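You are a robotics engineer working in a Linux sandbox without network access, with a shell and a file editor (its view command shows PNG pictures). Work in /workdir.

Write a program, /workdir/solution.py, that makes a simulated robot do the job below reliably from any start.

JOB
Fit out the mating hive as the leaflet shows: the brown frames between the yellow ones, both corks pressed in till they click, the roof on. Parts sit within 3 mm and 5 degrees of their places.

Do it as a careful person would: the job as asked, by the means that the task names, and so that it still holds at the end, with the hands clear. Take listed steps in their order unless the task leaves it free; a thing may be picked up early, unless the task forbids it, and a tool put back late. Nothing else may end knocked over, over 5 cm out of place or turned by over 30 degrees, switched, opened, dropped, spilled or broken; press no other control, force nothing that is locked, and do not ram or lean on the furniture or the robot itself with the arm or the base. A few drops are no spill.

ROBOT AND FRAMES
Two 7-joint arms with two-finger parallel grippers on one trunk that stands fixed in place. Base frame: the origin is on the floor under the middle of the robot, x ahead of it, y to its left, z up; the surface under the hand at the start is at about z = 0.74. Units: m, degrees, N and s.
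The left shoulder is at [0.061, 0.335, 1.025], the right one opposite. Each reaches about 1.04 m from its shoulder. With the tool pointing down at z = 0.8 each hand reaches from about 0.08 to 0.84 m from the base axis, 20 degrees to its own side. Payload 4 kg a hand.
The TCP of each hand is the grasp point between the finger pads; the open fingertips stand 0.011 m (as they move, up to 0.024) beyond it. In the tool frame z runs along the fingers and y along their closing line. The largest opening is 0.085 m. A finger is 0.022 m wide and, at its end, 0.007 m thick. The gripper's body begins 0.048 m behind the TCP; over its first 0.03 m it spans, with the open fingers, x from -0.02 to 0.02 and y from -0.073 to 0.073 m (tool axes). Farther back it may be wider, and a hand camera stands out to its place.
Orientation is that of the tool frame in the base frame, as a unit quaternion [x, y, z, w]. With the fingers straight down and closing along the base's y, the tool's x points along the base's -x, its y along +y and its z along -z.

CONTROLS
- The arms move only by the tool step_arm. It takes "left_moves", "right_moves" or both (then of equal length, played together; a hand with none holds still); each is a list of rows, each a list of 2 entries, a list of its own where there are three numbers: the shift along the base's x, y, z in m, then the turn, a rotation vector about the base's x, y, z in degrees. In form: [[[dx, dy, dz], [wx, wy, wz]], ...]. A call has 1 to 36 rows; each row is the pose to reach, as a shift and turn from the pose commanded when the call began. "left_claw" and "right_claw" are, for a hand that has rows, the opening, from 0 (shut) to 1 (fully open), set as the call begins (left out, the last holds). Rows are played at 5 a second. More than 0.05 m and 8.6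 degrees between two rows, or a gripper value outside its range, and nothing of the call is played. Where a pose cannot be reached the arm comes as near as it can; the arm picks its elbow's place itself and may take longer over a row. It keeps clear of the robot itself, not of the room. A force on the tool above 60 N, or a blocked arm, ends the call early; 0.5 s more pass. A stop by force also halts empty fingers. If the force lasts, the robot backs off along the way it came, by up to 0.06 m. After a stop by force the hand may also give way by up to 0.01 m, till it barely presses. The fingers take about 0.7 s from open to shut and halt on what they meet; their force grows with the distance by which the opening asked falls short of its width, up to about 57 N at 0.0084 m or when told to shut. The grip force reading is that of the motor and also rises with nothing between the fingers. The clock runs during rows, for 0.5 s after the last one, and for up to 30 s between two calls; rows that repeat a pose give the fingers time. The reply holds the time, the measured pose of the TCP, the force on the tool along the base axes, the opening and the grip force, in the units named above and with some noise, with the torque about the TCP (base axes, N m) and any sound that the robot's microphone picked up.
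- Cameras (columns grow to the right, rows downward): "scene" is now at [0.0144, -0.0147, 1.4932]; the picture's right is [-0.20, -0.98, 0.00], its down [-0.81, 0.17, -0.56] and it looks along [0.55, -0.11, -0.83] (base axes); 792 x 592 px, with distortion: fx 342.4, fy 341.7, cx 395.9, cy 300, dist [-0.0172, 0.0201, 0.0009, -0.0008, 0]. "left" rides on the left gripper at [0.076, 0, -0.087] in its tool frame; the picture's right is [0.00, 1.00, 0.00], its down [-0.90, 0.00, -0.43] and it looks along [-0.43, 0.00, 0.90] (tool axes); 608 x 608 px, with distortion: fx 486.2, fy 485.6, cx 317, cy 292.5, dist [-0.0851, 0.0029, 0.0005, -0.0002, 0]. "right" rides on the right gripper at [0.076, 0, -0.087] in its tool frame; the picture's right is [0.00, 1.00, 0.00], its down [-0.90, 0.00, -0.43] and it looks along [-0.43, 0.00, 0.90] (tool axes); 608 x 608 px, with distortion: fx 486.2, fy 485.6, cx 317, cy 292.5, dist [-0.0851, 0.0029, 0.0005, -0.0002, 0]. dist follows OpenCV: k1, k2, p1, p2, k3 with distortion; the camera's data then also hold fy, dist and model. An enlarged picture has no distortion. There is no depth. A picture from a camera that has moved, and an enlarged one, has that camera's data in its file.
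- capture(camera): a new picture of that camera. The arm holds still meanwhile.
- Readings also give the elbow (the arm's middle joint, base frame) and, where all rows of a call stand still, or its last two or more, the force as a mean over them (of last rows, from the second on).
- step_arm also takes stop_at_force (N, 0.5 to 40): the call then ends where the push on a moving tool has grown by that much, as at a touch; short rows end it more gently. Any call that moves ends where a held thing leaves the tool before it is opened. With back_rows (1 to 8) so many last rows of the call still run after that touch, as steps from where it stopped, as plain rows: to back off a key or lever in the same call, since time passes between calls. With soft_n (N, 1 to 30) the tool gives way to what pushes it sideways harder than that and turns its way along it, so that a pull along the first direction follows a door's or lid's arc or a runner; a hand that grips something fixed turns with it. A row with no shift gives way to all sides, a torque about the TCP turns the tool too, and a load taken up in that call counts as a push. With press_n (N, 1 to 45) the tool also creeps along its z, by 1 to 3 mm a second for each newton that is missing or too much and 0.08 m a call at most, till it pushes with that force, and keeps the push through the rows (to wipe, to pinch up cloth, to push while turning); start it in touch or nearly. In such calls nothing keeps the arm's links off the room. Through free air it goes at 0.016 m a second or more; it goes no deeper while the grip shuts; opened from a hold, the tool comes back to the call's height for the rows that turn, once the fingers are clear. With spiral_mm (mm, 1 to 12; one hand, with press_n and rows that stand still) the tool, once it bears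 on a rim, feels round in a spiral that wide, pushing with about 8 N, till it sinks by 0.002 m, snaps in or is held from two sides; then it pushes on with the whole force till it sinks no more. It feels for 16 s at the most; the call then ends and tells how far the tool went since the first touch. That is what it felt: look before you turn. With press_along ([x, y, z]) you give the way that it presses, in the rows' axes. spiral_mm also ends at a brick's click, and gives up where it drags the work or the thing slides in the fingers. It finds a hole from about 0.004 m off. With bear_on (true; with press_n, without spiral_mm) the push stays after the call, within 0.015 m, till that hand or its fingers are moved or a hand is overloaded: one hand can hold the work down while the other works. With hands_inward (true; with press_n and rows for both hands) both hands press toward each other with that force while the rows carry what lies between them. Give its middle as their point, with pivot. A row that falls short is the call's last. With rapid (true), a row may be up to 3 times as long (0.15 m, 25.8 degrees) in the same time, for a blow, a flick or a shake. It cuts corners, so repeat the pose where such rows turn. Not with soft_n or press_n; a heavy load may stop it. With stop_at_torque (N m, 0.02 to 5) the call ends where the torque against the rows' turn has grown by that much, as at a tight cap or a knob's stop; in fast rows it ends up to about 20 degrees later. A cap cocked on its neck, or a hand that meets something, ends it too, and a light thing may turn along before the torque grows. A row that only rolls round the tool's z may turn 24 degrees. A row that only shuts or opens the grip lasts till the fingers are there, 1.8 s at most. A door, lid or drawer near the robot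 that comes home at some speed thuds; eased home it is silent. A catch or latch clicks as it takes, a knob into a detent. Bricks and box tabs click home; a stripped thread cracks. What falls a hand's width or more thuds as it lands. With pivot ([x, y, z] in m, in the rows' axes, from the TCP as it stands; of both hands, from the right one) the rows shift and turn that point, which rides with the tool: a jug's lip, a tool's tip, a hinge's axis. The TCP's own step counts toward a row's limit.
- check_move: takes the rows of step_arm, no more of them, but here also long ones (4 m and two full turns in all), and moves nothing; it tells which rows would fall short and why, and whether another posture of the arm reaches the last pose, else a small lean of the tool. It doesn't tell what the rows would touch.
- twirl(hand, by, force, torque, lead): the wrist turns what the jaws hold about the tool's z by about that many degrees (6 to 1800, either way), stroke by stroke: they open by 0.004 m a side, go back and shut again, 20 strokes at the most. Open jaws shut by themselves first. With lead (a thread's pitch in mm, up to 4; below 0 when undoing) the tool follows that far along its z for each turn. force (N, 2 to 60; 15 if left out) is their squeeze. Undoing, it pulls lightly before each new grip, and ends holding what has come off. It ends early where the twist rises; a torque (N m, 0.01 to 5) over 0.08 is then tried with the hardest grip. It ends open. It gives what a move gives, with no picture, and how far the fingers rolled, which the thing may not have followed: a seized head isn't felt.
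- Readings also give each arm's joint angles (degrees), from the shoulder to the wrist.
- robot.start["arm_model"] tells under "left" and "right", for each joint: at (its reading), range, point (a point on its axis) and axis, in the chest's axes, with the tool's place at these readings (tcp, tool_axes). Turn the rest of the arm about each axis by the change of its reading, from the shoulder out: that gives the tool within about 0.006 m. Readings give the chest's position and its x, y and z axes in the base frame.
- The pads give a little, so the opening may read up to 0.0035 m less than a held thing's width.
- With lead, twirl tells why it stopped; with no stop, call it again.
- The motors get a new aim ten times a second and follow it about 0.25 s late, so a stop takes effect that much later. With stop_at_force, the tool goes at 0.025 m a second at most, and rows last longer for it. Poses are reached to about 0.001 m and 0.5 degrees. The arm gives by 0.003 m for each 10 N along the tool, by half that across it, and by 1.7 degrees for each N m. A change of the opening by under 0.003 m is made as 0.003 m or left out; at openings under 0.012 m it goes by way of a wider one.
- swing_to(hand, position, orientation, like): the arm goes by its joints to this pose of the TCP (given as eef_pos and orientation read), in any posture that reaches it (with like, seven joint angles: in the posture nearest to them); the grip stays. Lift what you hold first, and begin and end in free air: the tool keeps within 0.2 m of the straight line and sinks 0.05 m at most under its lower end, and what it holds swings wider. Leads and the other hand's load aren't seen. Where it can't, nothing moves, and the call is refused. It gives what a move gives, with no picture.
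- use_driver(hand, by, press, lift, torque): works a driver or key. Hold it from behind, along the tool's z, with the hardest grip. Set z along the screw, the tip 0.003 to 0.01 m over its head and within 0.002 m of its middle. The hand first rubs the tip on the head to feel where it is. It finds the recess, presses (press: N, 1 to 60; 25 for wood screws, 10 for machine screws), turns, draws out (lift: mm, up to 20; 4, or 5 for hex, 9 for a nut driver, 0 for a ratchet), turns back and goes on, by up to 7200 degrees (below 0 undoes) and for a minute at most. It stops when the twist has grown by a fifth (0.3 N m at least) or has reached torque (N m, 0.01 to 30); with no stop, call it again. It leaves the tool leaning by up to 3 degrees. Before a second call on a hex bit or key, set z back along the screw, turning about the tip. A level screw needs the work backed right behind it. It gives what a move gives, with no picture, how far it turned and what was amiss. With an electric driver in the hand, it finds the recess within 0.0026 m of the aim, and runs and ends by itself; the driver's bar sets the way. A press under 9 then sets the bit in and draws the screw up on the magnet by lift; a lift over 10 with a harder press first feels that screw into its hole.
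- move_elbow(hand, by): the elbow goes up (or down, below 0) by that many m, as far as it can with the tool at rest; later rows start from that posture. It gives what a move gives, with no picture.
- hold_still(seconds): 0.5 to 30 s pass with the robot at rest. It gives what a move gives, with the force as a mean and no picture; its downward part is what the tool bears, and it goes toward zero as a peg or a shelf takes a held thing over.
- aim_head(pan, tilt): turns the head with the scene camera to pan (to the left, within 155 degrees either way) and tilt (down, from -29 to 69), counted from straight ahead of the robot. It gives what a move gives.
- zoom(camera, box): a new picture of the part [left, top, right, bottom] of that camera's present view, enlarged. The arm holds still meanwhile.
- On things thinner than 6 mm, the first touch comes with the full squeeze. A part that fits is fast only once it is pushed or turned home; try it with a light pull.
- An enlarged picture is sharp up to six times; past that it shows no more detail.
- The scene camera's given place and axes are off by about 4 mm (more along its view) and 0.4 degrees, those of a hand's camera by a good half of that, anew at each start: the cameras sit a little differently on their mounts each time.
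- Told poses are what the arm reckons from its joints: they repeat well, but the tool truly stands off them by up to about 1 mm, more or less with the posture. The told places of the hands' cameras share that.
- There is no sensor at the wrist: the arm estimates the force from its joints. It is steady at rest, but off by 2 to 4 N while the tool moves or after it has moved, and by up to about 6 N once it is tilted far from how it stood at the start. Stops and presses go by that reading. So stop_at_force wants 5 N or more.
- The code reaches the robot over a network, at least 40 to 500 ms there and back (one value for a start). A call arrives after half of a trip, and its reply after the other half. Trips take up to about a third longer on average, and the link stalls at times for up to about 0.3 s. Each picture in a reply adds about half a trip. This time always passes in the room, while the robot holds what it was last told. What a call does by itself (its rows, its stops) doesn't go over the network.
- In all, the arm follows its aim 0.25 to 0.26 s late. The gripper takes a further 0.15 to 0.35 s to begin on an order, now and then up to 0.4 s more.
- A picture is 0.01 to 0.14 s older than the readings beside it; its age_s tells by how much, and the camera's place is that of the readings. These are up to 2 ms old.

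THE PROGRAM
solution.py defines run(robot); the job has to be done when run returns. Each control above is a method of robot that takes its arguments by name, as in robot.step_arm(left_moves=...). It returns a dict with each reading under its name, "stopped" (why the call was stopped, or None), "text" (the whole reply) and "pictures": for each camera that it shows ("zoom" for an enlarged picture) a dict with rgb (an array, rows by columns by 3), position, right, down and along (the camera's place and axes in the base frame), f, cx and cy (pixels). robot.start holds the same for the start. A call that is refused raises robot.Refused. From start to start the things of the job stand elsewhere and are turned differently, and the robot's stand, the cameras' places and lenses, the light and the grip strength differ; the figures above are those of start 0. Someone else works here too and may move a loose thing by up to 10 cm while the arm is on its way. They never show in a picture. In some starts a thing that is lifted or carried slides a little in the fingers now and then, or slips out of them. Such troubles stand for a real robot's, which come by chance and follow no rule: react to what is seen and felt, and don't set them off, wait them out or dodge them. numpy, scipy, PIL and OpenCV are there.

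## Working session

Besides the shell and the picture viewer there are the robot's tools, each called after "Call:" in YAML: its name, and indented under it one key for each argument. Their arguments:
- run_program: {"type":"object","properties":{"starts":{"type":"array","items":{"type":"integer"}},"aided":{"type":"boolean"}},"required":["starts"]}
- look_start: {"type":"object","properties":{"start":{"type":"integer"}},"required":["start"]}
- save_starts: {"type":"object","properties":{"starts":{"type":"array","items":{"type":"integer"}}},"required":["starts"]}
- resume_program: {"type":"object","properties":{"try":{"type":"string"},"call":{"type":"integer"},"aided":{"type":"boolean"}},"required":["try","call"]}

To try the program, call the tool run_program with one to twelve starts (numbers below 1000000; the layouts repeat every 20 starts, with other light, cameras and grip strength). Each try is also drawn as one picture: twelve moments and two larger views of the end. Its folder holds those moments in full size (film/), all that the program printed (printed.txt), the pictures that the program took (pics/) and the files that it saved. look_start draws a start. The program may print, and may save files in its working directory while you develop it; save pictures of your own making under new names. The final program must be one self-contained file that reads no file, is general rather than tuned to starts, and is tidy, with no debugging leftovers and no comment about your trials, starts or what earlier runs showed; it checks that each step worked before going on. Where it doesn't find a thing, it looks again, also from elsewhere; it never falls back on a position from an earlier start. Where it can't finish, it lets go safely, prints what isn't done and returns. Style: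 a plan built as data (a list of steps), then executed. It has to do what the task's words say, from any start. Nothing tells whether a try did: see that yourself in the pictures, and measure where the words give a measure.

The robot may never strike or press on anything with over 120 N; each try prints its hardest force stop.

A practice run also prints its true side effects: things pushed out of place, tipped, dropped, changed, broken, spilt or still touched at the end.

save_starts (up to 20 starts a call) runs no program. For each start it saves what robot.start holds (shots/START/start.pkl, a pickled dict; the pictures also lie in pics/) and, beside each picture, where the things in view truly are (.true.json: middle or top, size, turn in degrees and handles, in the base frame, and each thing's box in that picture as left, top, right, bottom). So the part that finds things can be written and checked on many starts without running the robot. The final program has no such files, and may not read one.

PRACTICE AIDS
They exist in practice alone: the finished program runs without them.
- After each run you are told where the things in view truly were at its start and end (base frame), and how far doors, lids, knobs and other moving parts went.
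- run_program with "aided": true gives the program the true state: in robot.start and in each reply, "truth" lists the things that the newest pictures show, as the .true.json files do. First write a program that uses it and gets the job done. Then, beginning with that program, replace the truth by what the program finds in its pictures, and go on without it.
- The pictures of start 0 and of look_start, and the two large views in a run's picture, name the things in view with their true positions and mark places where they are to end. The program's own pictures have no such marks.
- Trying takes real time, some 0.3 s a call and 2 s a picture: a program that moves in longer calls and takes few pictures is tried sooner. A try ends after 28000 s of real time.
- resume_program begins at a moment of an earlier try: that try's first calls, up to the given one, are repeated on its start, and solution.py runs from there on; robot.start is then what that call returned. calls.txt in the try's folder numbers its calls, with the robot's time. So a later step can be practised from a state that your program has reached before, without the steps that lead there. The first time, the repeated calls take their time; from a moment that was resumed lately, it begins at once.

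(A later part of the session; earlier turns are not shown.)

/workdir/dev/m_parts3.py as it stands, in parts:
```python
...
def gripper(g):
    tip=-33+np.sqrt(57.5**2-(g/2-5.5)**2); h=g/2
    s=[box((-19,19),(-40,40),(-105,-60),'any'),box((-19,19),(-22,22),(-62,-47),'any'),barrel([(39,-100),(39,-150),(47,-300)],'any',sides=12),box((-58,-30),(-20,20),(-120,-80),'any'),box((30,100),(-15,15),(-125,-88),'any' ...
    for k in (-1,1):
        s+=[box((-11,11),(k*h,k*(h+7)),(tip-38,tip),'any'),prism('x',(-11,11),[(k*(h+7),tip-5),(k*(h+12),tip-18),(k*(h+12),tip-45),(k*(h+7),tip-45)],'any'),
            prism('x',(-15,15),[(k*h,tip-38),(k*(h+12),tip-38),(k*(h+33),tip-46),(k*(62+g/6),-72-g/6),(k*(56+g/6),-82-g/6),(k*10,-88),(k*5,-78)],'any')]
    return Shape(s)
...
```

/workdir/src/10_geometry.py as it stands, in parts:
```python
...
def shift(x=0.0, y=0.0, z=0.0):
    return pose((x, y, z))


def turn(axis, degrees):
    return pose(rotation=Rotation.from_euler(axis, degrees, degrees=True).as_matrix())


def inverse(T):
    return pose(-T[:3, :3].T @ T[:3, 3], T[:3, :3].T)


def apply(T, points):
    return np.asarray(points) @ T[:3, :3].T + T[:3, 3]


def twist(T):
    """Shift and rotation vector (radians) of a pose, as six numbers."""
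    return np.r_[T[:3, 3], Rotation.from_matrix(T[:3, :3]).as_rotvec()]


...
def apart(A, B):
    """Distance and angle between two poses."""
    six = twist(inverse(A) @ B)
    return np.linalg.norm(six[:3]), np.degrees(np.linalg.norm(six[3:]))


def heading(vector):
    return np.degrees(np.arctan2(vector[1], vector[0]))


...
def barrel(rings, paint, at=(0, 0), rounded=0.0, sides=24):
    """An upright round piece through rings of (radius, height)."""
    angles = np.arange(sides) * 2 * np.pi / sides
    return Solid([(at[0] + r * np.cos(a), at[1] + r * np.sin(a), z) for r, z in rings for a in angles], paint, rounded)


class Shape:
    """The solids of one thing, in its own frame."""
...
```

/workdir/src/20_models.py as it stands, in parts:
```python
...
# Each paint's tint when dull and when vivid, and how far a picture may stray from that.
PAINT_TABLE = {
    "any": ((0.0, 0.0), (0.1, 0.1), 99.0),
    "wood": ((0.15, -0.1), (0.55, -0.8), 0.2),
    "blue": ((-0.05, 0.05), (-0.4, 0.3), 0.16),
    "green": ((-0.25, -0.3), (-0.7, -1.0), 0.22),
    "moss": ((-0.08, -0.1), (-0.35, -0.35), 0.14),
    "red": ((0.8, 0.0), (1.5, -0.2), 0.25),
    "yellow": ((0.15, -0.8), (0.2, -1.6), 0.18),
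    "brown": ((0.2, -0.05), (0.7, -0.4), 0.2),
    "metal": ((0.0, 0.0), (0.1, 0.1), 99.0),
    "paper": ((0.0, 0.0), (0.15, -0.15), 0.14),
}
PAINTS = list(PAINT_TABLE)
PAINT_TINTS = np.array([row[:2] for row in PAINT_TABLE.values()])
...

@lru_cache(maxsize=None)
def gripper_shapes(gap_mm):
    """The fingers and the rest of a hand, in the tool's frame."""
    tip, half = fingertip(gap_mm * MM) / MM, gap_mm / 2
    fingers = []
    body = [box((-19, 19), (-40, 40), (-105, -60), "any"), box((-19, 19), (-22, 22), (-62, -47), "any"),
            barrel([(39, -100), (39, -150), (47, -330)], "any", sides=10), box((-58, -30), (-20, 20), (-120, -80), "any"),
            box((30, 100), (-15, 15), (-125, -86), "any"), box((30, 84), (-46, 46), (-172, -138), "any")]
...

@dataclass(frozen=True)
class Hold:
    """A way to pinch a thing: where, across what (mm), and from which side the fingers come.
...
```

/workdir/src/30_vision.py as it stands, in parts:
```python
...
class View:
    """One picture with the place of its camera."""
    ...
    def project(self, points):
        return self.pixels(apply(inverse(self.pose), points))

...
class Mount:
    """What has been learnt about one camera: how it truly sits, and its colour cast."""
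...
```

View /tmp/m1.png

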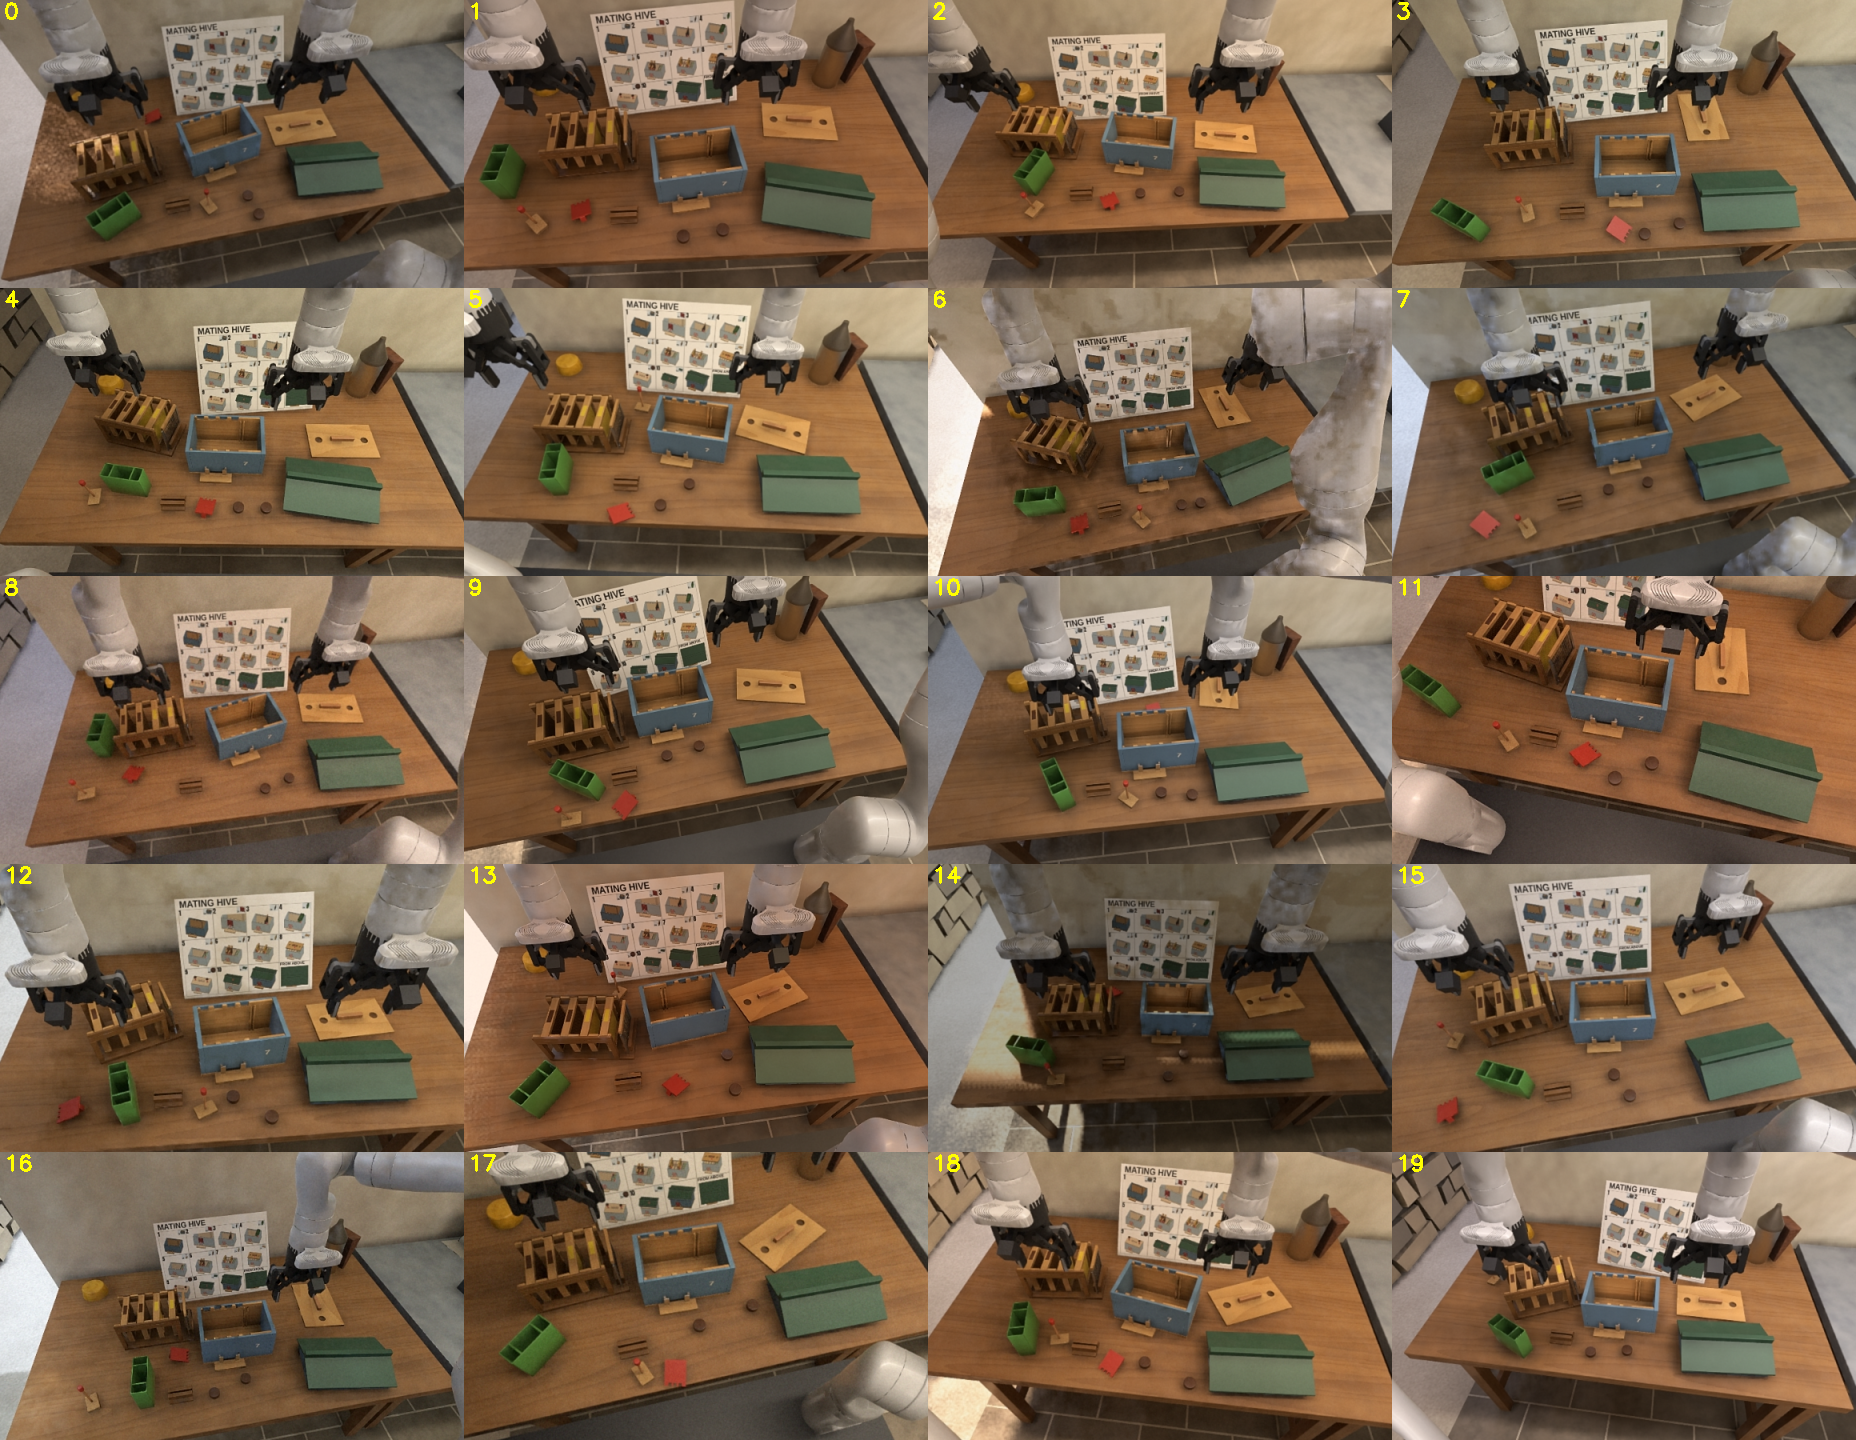

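```bash
cd /workdir; python - <<'E'
s=open('src/20_models.py').read()
a=s.index('PAINT_TABLE = {'); b=s.index('PAINTS = list')
s=s[:a]+'''PAINT_TABLE = {
    "any": ((0.0, 0.0), (0.1, 0.1), 99.0),
    "metal": ((0.0, 0.0), (0.1, 0.1), 99.0),
    "wood": ((0.18, -0.22), (0.5, -0.78), 0.17),
    "blue": ((0.05, -0.15), (-0.25, 0.22), 0.15),
    "green": ((-0.22, -0.5), (-0.45, -0.95), 0.18),
    "moss": ((-0.04, -0.15), (-0.3, -0.36), 0.12),
    "red": ((0.65, -0.1), (1.3, -0.45), 0.22),
    "yellow": ((0.2, -0.95), (0.4, -1.45), 0.18),
    "brown": ((0.2, -0.12), (0.6, -0.55), 0.18),
    "paper": ((0.02, -0.02), (0.15, -0.2), 0.12),
}
'''+s[b:]
open('src/20_models.py','w').write(s)
E
cat > src/40_arm.py <<'E'


# ---------------------------------------------------------------------------------------------
# The arms
# ---------------------------------------------------------------------------------------------

UPPER_ARM, FOREARM, WRIST_TO_TCP = 0.4208, 0.3143, 0.309
FULL_GAP = 0.085
MOST_ROWS = 36
CAMERA_IN_TOOL = shift(0.076, 0, -0.087) @ turn("y", -25.5) @ turn("z", 90)


class Trouble(Exception):
    """Something did not go as planned; the step may be tried again."""


def pointing_down(camera_side, tilt=0.0):
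    """A tool pose whose camera lies toward the given heading; a tilt swings the fingers that way too."""
    return turn("z", camera_side) @ turn("x", 180) @ turn("y", tilt)


def raised(T, by):
    return shift(z=by) @ T


class Hand:
    """One arm with its gripper."""

    def __init__(self, rig, name):
        self.rig, self.name = rig, name
        self.side = 1 if name == "left" else -1
        self.shoulder = np.array(rig.reading["chest position"]) + (0.06, 0.33 * self.side, 0)
        self.home = shift(0.28, 0.55 * self.side, 1.12) @ pointing_down(20 * self.side)

    def read(self, what):
        return np.array(self.rig.reading[f"{self.name}_{what}"], float)

    @property
    def pose(self):
        return pose(self.read("eef_pos"), Rotation.from_quat(self.read("orientation")).as_matrix())

    @property
    def gap(self):
        return float(self.read("finger_gap"))

    def bodies(self):
        """Shapes and poses of the gripper and the arm, for working out what they hide."""
        T = self.pose
        joints = [self.shoulder, self.read("elbow"), T[:3, 3] - WRIST_TO_TCP * T[:3, 2]]
        links = [(link_shape(length), pose(a, Rotation.align_vectors([b - a], [UP])[0].as_matrix()))
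                 for a, b, length in zip(joints, joints[1:], (UPPER_ARM, FOREARM))]
        return [(shape, T) for shape in gripper_shapes(round(self.gap / MM))] + links

    def posture(self, T):
        """The joint angles for a tool pose with the elbow straight up, and the wrist's distance from the shoulder."""
        wrist = T[:3, 3] - WRIST_TO_TCP * T[:3, 2] - self.shoulder
        span = np.linalg.norm(wrist)
        bent = np.clip(span, 0.2, UPPER_ARM + FOREARM - 1e-4)
        around = np.arctan2(wrist[1], wrist[0])
        lean = np.arccos(wrist[2] / span) - np.arccos((UPPER_ARM ** 2 + bent ** 2 - FOREARM ** 2) / (2 * UPPER_ARM * bent))
        elbow = np.pi - np.arccos((UPPER_ARM ** 2 + FOREARM ** 2 - bent ** 2) / (2 * UPPER_ARM * FOREARM))
        (c, s), (cf, sf) = ((np.cos(a), np.sin(a)) for a in (around, lean + elbow))
        R = np.array([[c * cf, s * cf, -sf], [-s, c, 0], [c * sf, s * sf, cf]]) @ T[:3, :3]
        joints = np.degrees([-around, lean, 0, elbow, np.arctan2(R[1, 2], R[0, 2]),
                             np.arccos(np.clip(R[2, 2], -1, 1)), np.arctan2(-R[2, 1], R[2, 0])])
        joints[::2] *= self.side
        return joints, span

    def strain(self, T):
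        """How near the arm comes to its limits at a pose: zero when at ease, infinite when out of reach."""
        joints, span = self.posture(T)
        shares = np.array([(span - 0.64) / 0.078, (0.33 - span) / 0.068, (joints[5] - 100) / 13, (35 - joints[5]) / 22,
                           (abs(joints[6]) - 125) / 38, (abs(joints[4]) - 80) / 50])
        return np.inf if shares.max() > 1 else float((np.maximum(shares, 0) ** 2).sum())

    def line(self, start, goal, step=0.04, turn_step=8.0):
        """Poses along a straight line, turning the way round that the last joint allows."""
        def poses(count, roll):
            rotation = Rotation.from_matrix(start[:3, :3].T @ goal[:3, :3]).as_rotvec()
            return [pose(start[:3, 3] + share * (goal - start)[:3, 3],
                         start[:3, :3] @ (Rotation.from_rotvec(share * rotation) * Rotation.from_rotvec(share * roll * UP)).as_matrix())
                    for share in np.linspace(0, 1, count + 1)]

        last_joint = [self.posture(T)[0][6] for T in poses(8, 0.0)]
        roll = self.side * np.radians(last_joint[-1] - np.unwrap(last_joint, period=360)[-1])
        trial = poses(12, roll)
        distance, angle = 12 * np.max([apart(a, b) for a, b in zip(trial, trial[1:])], axis=0)
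        return poses(int(max(distance / step, angle / turn_step)) + 1, roll)[1:]

    def follow(self, poses, **options):
        """Pass through poses.  Gives the reply of the last call; a stopped call is the last."""
        for first in range(0, len(poses), MOST_ROWS):
            now = poses[first - 1] if first else self.pose
            rows = [[(T - now)[:3, 3].tolist(), Rotation.from_matrix(T[:3, :3] @ now[:3, :3].T).as_rotvec(degrees=True).tolist()]
                    for T in poses[first:first + MOST_ROWS]]
            reply = self.rig.call("step_arm", **{f"{self.name}_moves": rows}, **options)
            if reply["stopped"]:
                break
        return reply

    def move(self, *goals, step=0.04):
        """Go through free air along straight lines."""
        stops = [self.pose, *goals]
        reply = self.follow([T for a, b in zip(stops, stops[1:]) for T in self.line(a, b, step)])
        distance, angle = apart(self.pose, goals[-1])
        if reply["stopped"] or distance > 8 * MM or angle > 3:
            raise Trouble(f"the {self.name} hand did not get where it should ({reply['stopped'] or 'out of reach'})")

    def settle(self, goal, point=(0, 0, 0), within=0.4 * MM):
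        """Correct the pose until a point that rides with the tool is where it should be."""
        for _ in range(4):
            if np.linalg.norm((apply(self.pose, point) - apply(goal, point))[:2]) < within and apart(self.pose, goal)[1] < 0.4:
                break
            self.follow([goal])

    def feel(self, goal, step, force=8.0):
        """Go along a straight line until something pushes back.  Tells whether it did."""
        return bool(self.follow(self.line(self.pose, goal, step), stop_at_force=force)["stopped"])

    def set_gap(self, gap):
        self.follow([self.pose], **{f"{self.name}_claw": float(np.clip(gap / FULL_GAP, 0, 1))})

    def swing_home(self):
        """Go to the resting pose by the joints, which also brings the elbow back to straight up."""
        self.rig.call("swing_to", hand=self.name, position=self.home[:3, 3].tolist(),
                      orientation=Rotation.from_matrix(self.home[:3, :3]).as_quat().tolist(),
                      like=self.posture(self.home)[0].tolist())


class Rig:
    """The robot: its latest readings, its hands and its cameras."""

    def __init__(self, robot):
        self.robot = robot
        self.reading = robot.start
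        self.hands = [Hand(self, "left"), Hand(self, "right")]
        self.mounts = {name: Mount() for name in ("scene", "left", "right")}
        self.scene = View("scene", robot.start["pictures"]["scene"], self.mounts["scene"])

    def call(self, control, **arguments):
        try:
            reply = getattr(self.robot, control)(**arguments)
        except self.robot.Refused as refusal:
            raise Trouble(f"{control} was refused: {refusal}") from None
        if "left_eef_pos" in reply:
            self.reading = reply
        return reply

    def capture(self, camera):
        return self.view(camera, self.call("capture", camera=camera)["pictures"][camera])

    def zoom(self, point, radius):
        """An enlarged scene picture that reaches `radius` above and below a point."""
        size = self.scene.size
        half = size / size[1] * radius * self.scene.focal[1] / apply(inverse(self.scene.pose), point)[2]
        half = np.clip(half, size / 12, size / 2)
        centre = np.clip(self.scene.project(np.array(point)), half, size - half)
        box = np.r_[centre - half, centre + half].round().astype(int).tolist()
        return self.view("scene", self.call("zoom", camera="scene", box=box)["pictures"]["zoom"])

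    def view(self, camera, picture):
        view = View(camera, picture, self.mounts[camera])
        view.blockers = [body for hand in self.hands for body in hand.bodies()]
        return view
E
python - <<'E'
s=open('/workdir/src/20_models.py').read()
s=s.replace('''@dataclass(frozen=True)
class Hold:''','''@lru_cache(maxsize=None)
def link_shape(length):
    return Shape([barrel([(52, -50), (52, length / MM + 50)], "any", sides=8)])


@dataclass(frozen=True)
class Hold:''')
open('/workdir/src/20_models.py','w').write(s)
E
cat > dev/survey_run.py <<'E'


def run(robot):
    import pickle
    rig = Rig(robot)
    for h in rig.hands:
        print(h.name, h.read('joint angles'), h.posture(h.pose)[0].round(), h.pose[:3,3])
        try:
            h.swing_home()
        except Trouble as t: print(t)
        print(h.read('joint angles'), h.posture(h.home)[0].round(), apart(h.pose,h.home), rig.reading['time_s'], rig.reading['stopped'])
    rig.call("aim_head", pan=0, tilt=54)
    out=[]
    def keep(v):
        out.append(dict(camera=v.camera,reading={k:x for k,x in rig.reading.items() if k!='pictures'}))
    rig.scene = rig.capture("scene"); keep(rig.scene)
    for x,r in ((0.33,0.22),(0.72,0.25)):
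        for y in (0.44,0,-0.44):
            keep(rig.zoom((x,y,TABLE+0.05),r))
    h=rig.hands[0]
    for p in ((0.70,0.38),(0.68,0.0)):
        az=heading(np.r_[p,0]-h.shoulder)
        T=pointing_down(az,22); T=shift(*(np.r_[p,TABLE]-apply(T@CAMERA_IN_TOOL,(0,0,0.46))))@T
        print(h.strain(T)); h.move(T); print(h.read('joint angles'), h.posture(T)[0].round(), apart(h.pose,T))
        v=rig.capture('left'); keep(v); print(twist(inverse(h.pose@CAMERA_IN_TOOL)@v.told).round(4))
    pickle.dump(out,open('survey.pkl','wb'))
E
cat src/*.py dev/survey_run.py > solution.py; python -c "
exec(open('solution.py').read())"
```

```text
(no output)
```

Call:
run_program:
  starts: [0,6,16]
  aided: true

```text
start 0: the program ran to its end; ended at 27 s after 14 calls; force stops 0; side effects: none; picture: runs/006_start0/film.png
truly, at the start (base frame, m): mating hive middle [0.568, -0.096, 0.802], turned -79.0 degrees; foundation frame middle [0.558, 0.212, 0.811], turned -82.0 degrees; comb frame middle [0.545, 0.311, 0.811], turned -82.0 degrees; comb frame middle [0.552, 0.261, 0.811], turned -82.0 degrees; foundation frame middle [0.565, 0.162, 0.811], turned -82.0 degrees; queen grid middle [0.571, 0.121, 0.807], turned -82.0 degrees; syrup feeder middle [0.383, 0.233, 0.79], turned 30.0 degrees; feeder float middle [0.387, -0.024, 0.791], turned 116.0 degrees; entrance gate middle [0.79, 0.121, 0.745], turned 0.0 degrees; crown board middle [0.641, -0.402, 0.752], turned -90.0 degrees; hive roof middle [0.434, -0.433, 0.781], turned -96.0 degrees; feed hole cork middle [0.393, -0.147, 0.751], turned -79.0 degrees; feed hole cork middle [0.328, -0.164, 0.751], turned -86.0 degrees; gate rest middle [0.41, 0.065, 0.753], turned -90.0 degrees; frame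 holder middle [0.557, 0.221, 0.802], turned -82.0 degrees
truly, at the end (base frame, m): mating hive middle [0.568, -0.096, 0.802], turned -79.0 degrees; foundation frame middle [0.558, 0.212, 0.811], turned -82.0 degrees; comb frame middle [0.545, 0.311, 0.811], turned -82.0 degrees; comb frame middle [0.552, 0.261, 0.811], turned -82.0 degrees; foundation frame middle [0.565, 0.162, 0.811], turned -82.0 degrees; queen grid middle [0.571, 0.121, 0.807], turned -82.0 degrees; syrup feeder middle [0.383, 0.233, 0.79], turned 30.0 degrees; feeder float middle [0.387, -0.024, 0.791], turned 116.0 degrees; entrance gate middle [0.79, 0.121, 0.745], turned 0.0 degrees; crown board middle [0.641, -0.402, 0.752], turned -90.0 degrees; hive roof middle [0.434, -0.433, 0.781], turned -96.0 degrees; feed hole cork middle [0.393, -0.147, 0.751], turned -79.0 degrees; feed hole cork middle [0.328, -0.164, 0.751], turned -86.0 degrees; leaflet middle [0.879, -0.179, 0.873], turned -91.0 degrees; frame holder middle [0.557, 0.221, 0.802], turned -82.0 degrees; gate rest middle [0.41, 0.065, 0.753], turned -90.0 degrees
left [  7.1  18.4 -29.5  75.8   8.9  88.  144.2] [ 27.  16.   0.  77.  -0.  87. 152.] [0.4412 0.1313 1.106 ]
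[-39.   -0.6   6.2  93.6   0.   86.9  25.1] [-45.  -0.   0.  93.  -0.  87.  25.] (np.float64(0.0005385164807135476), np.float64(0.18767385618586993)) 6.9 None
right [-43.4  17.  -78.2  86.7  16.7  89.6 145.8] [ 16.   5.  -0.  88.   0.  87. 164.] [ 0.3949 -0.2358  1.1199]
[-59.8   0.  -14.7  92.9   0.2  87.1  24.9] [-45.  -0.  -0.  93.   0.  87.  25.] (np.float64(0.00039999999999999796), np.float64(0.30691435366822833)) 14.0 None
0.0
[-8.7 29.1 -7.3 63.7  4.4 65.6 -2.5] [-4. 29.  0. 64. -0. 65.  0.] (np.float64(0.001913767638435895), np.float64(0.21448311607757528))
[ 0.0008 -0.0005 -0.0005 -0.0004 -0.0007  0.0012]
0.21014161152630997
[ 21.6  39.9 -16.3  46.6  12.5  72.6  -5.5] [28. 39.  0. 47. -0. 72.  0.] (np.float64(0.002233297348435446), np.float64(0.21112196277930284))
[ 0.0001 -0.0004 -0.0006  0.     -0.0017 -0.002 ]

start 6: the program ran to its end; ended at 26 s after 14 calls; force stops 0; side effects: none; picture: runs/006_start6/film.png
truly, at the start (base frame, m): mating hive middle [0.482, -0.115, 0.802], turned -92.0 degrees; foundation frame middle [0.601, 0.194, 0.811], turned -117.0 degrees; comb frame middle [0.646, 0.283, 0.811], turned -117.0 degrees; comb frame middle [0.623, 0.238, 0.811], turned -117.0 degrees; foundation frame middle [0.578, 0.149, 0.811], turned -117.0 degrees; queen grid middle [0.559, 0.112, 0.807], turned -117.0 degrees; syrup feeder middle [0.402, 0.257, 0.79], turned 176.0 degrees; feeder float middle [0.308, -0.024, 0.791], turned 124.0 degrees; entrance gate middle [0.329, 0.158, 0.745], turned -81.0 degrees; crown board middle [0.731, -0.439, 0.752], turned 2.0 degrees; hive roof middle [0.403, -0.413, 0.781], turned -78.0 degrees; feed hole cork middle [0.327, -0.155, 0.751], turned -113.0 degrees; feed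 hole cork middle [0.322, -0.215, 0.751], turned 134.0 degrees; gate rest middle [0.36, 0.065, 0.753], turned -90.0 degrees; frame holder middle [0.605, 0.203, 0.802], turned -117.0 degrees
truly, at the end (base frame, m): mating hive middle [0.482, -0.115, 0.802], turned -92.0 degrees; foundation frame middle [0.601, 0.194, 0.811], turned -117.0 degrees; comb frame middle [0.646, 0.283, 0.811], turned -117.0 degrees; comb frame middle [0.623, 0.238, 0.811], turned -117.0 degrees; foundation frame middle [0.578, 0.149, 0.811], turned -117.0 degrees; queen grid middle [0.559, 0.112, 0.807], turned -117.0 degrees; syrup feeder middle [0.402, 0.257, 0.79], turned 176.0 degrees; feeder float middle [0.308, -0.024, 0.791], turned 124.0 degrees; entrance gate middle [0.329, 0.158, 0.745], turned -81.0 degrees; crown board middle [0.731, -0.439, 0.752], turned 2.0 degrees; hive roof middle [0.403, -0.413, 0.781], turned -78.0 degrees; feed hole cork middle [0.327, -0.155, 0.751], turned -113.0 degrees; feed hole cork middle [0.322, -0.215, 0.751], turned 134.0 degrees; leaflet middle [0.836, -0.104, 0.873], turned -90.0 degrees; frame holder middle [0.605, 0.203, 0.802], turned -117.0 degrees
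left [  8.8  19.9 -29.2  77.6   9.6  84.9 142.5] [ 29.  17.   0.  79.   0.  84. 151.] [0.444  0.1191 1.0854]
[-38.8  -0.4   6.4  93.3   0.1  87.3  25.1] [-45.  -0.   0.  93.  -0.  87.  25.] (np.float64(0.0005477225575052972), np.float64(0.27309621589713323)) 6.7 None
right [  42.5   28.3   71.8   86.9  -26.9   84.1 -149.9] [  -3.   17.   -0.   85.    0.   77. -177.] [ 0.4919 -0.3504  1.0486]
[-27.4  -0.9  17.6  93.8   0.2  87.1  24.7] [-45.  -0.  -0.  93.   0.  87.  25.] (np.float64(0.00045825756949558724), np.float64(0.30402651641490647)) 16.3 None
0.0
[-8.6 28.9 -7.  64.4  4.3 64.7 -2.5] [-4. 29.  0. 64. -0. 65.  0.] (np.float64(0.0015022100355808262), np.float64(0.29149906828701994))
[-0.0008 -0.0003 -0.0007  0.0014  0.0019  0.0002]
0.20668864933807315
[ 21.9  39.9 -15.7  46.2  12.1  73.2  -5.5] [28. 39.  0. 47. -0. 72.  0.] (np.float64(0.0006019156652860287), np.float64(0.14501744381335005))
[-0.0004  0.0006 -0.0003  0.001   0.0019  0.0014]

start 16: the program ran to its end; ended at 26 s after 14 calls; force stops 0; side effects: none; picture: runs/006_start16/film.png
truly, at the start (base frame, m): mating hive middle [0.557, -0.129, 0.802], turned -91.0 degrees; foundation frame middle [0.679, 0.114, 0.811], turned -90.0 degrees; comb frame middle [0.679, 0.214, 0.811], turned -90.0 degrees; comb frame middle [0.679, 0.164, 0.811], turned -90.0 degrees; foundation frame middle [0.679, 0.064, 0.811], turned -90.0 degrees; queen grid middle [0.679, 0.022, 0.807], turned -90.0 degrees; syrup feeder middle [0.444, 0.165, 0.79], turned 90.0 degrees; feeder float middle [0.429, 0.321, 0.791], turned -71.0 degrees; entrance gate middle [0.549, 0.063, 0.745], turned 175.0 degrees; crown board middle [0.7, -0.478, 0.752], turned -6.0 degrees; hive roof middle [0.42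, -0.452, 0.781], turned -99.0 degrees; feed hole cork middle [0.392, -0.034, 0.751], turned -28.0 degrees; feed hole cork middle [0.423, -0.135, 0.751], turned -31.0 degrees; gate rest middle [0.41, 0.065, 0.753], turned -90.0 degrees
truly, at the end (base frame, m): mating hive middle [0.557, -0.129, 0.802], turned -91.0 degrees; foundation frame middle [0.679, 0.114, 0.811], turned -90.0 degrees; comb frame middle [0.679, 0.214, 0.811], turned -90.0 degrees; comb frame middle [0.679, 0.164, 0.811], turned -90.0 degrees; foundation frame middle [0.679, 0.064, 0.811], turned -90.0 degrees; queen grid middle [0.679, 0.022, 0.807], turned -90.0 degrees; syrup feeder middle [0.444, 0.165, 0.79], turned 90.0 degrees; feeder float middle [0.429, 0.321, 0.791], turned -71.0 degrees; entrance gate middle [0.549, 0.063, 0.745], turned 175.0 degrees; crown board middle [0.7, -0.478, 0.752], turned -6.0 degrees; hive roof middle [0.42, -0.452, 0.781], turned -99.0 degrees; feed hole cork middle [0.392, -0.034, 0.751], turned -28.0 degrees; feed hole cork middle [0.423, -0.135, 0.751], turned -31.0 degrees; frame holder middle [0.679, 0.124, 0.802], turned -90.0 degrees; leaflet middle [0.903, -0.115, 0.873], turned -88.0 degrees; gate rest middle [0.41, 0.065, 0.753], turned -90.0 degrees
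left [ -13.5   24.8   32.9   79.4  -13.4   79.6 -133.6] [ -34.   23.    0.   79.    0.   78. -146.] [0.4509 0.5975 1.0378]
[-33.9  -0.7  11.6  93.6  -0.2  87.   25.2] [-45.  -0.   0.  93.  -0.  87.  25.] (np.float64(0.0005196152422706464), np.float64(0.3655596489228247)) 8.8 None
right [-27.4  25.8 -56.2  86.7  21.7  78.9 149.7] [ 10.  17.  -0.  88.   0.  75. 170.] [ 0.479  -0.2579  1.0391]
[-52.3   0.   -6.9  92.9  -0.1  87.3  25.6] [-45.  -0.  -0.  93.   0.  87.  25.] (np.float64(0.00028284271247463815), np.float64(0.3189172661347132)) 16.0 None
0.0
[-6.1 29.1 -2.9 63.6  1.9 65.6 -0.9] [-4. 29.  0. 64. -0. 65.  0.] (np.float64(0.0006879260722605981), np.float64(0.3772156208367807))
[ 0.0006  0.0018 -0.      0.0029  0.0013  0.0022]
0.208233847476763
[ 23.9  39.1 -10.5  47.1   8.2  72.3  -3.8] [28. 39.  0. 47. -0. 72.  0.] (np.float64(0.0009856693434666564), np.float64(0.2562752272510908))
[ 0.001   0.0022 -0.0015  0.0039  0.0014  0.0046]
```

```bash
cd /workdir; sed -i 's/^def run(robot):/def print(*a): pass\ndef run(robot):/' dev/survey_run.py; cat src/*.py dev/survey_run.py > solution.py; ls runs/006_start0 runs/006_start0/pics
```

```text
runs/006_start0:
calls.txt
film
film.png
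pics
printed.txt
solution.py
survey.pkl

runs/006_start0/pics:
000_left.json
000_left.png
000_right.json
000_right.png
000_scene.json
000_scene.png
006_scene.json
006_scene.png
007_zoom.json
007_zoom.png
008_zoom.json
008_zoom.png
009_zoom.json
009_zoom.png
010_zoom.json
010_zoom.png
011_zoom.json
011_zoom.png
012_zoom.json
012_zoom.png
015_left.json
015_left.png
017_left.json
017_left.png
```

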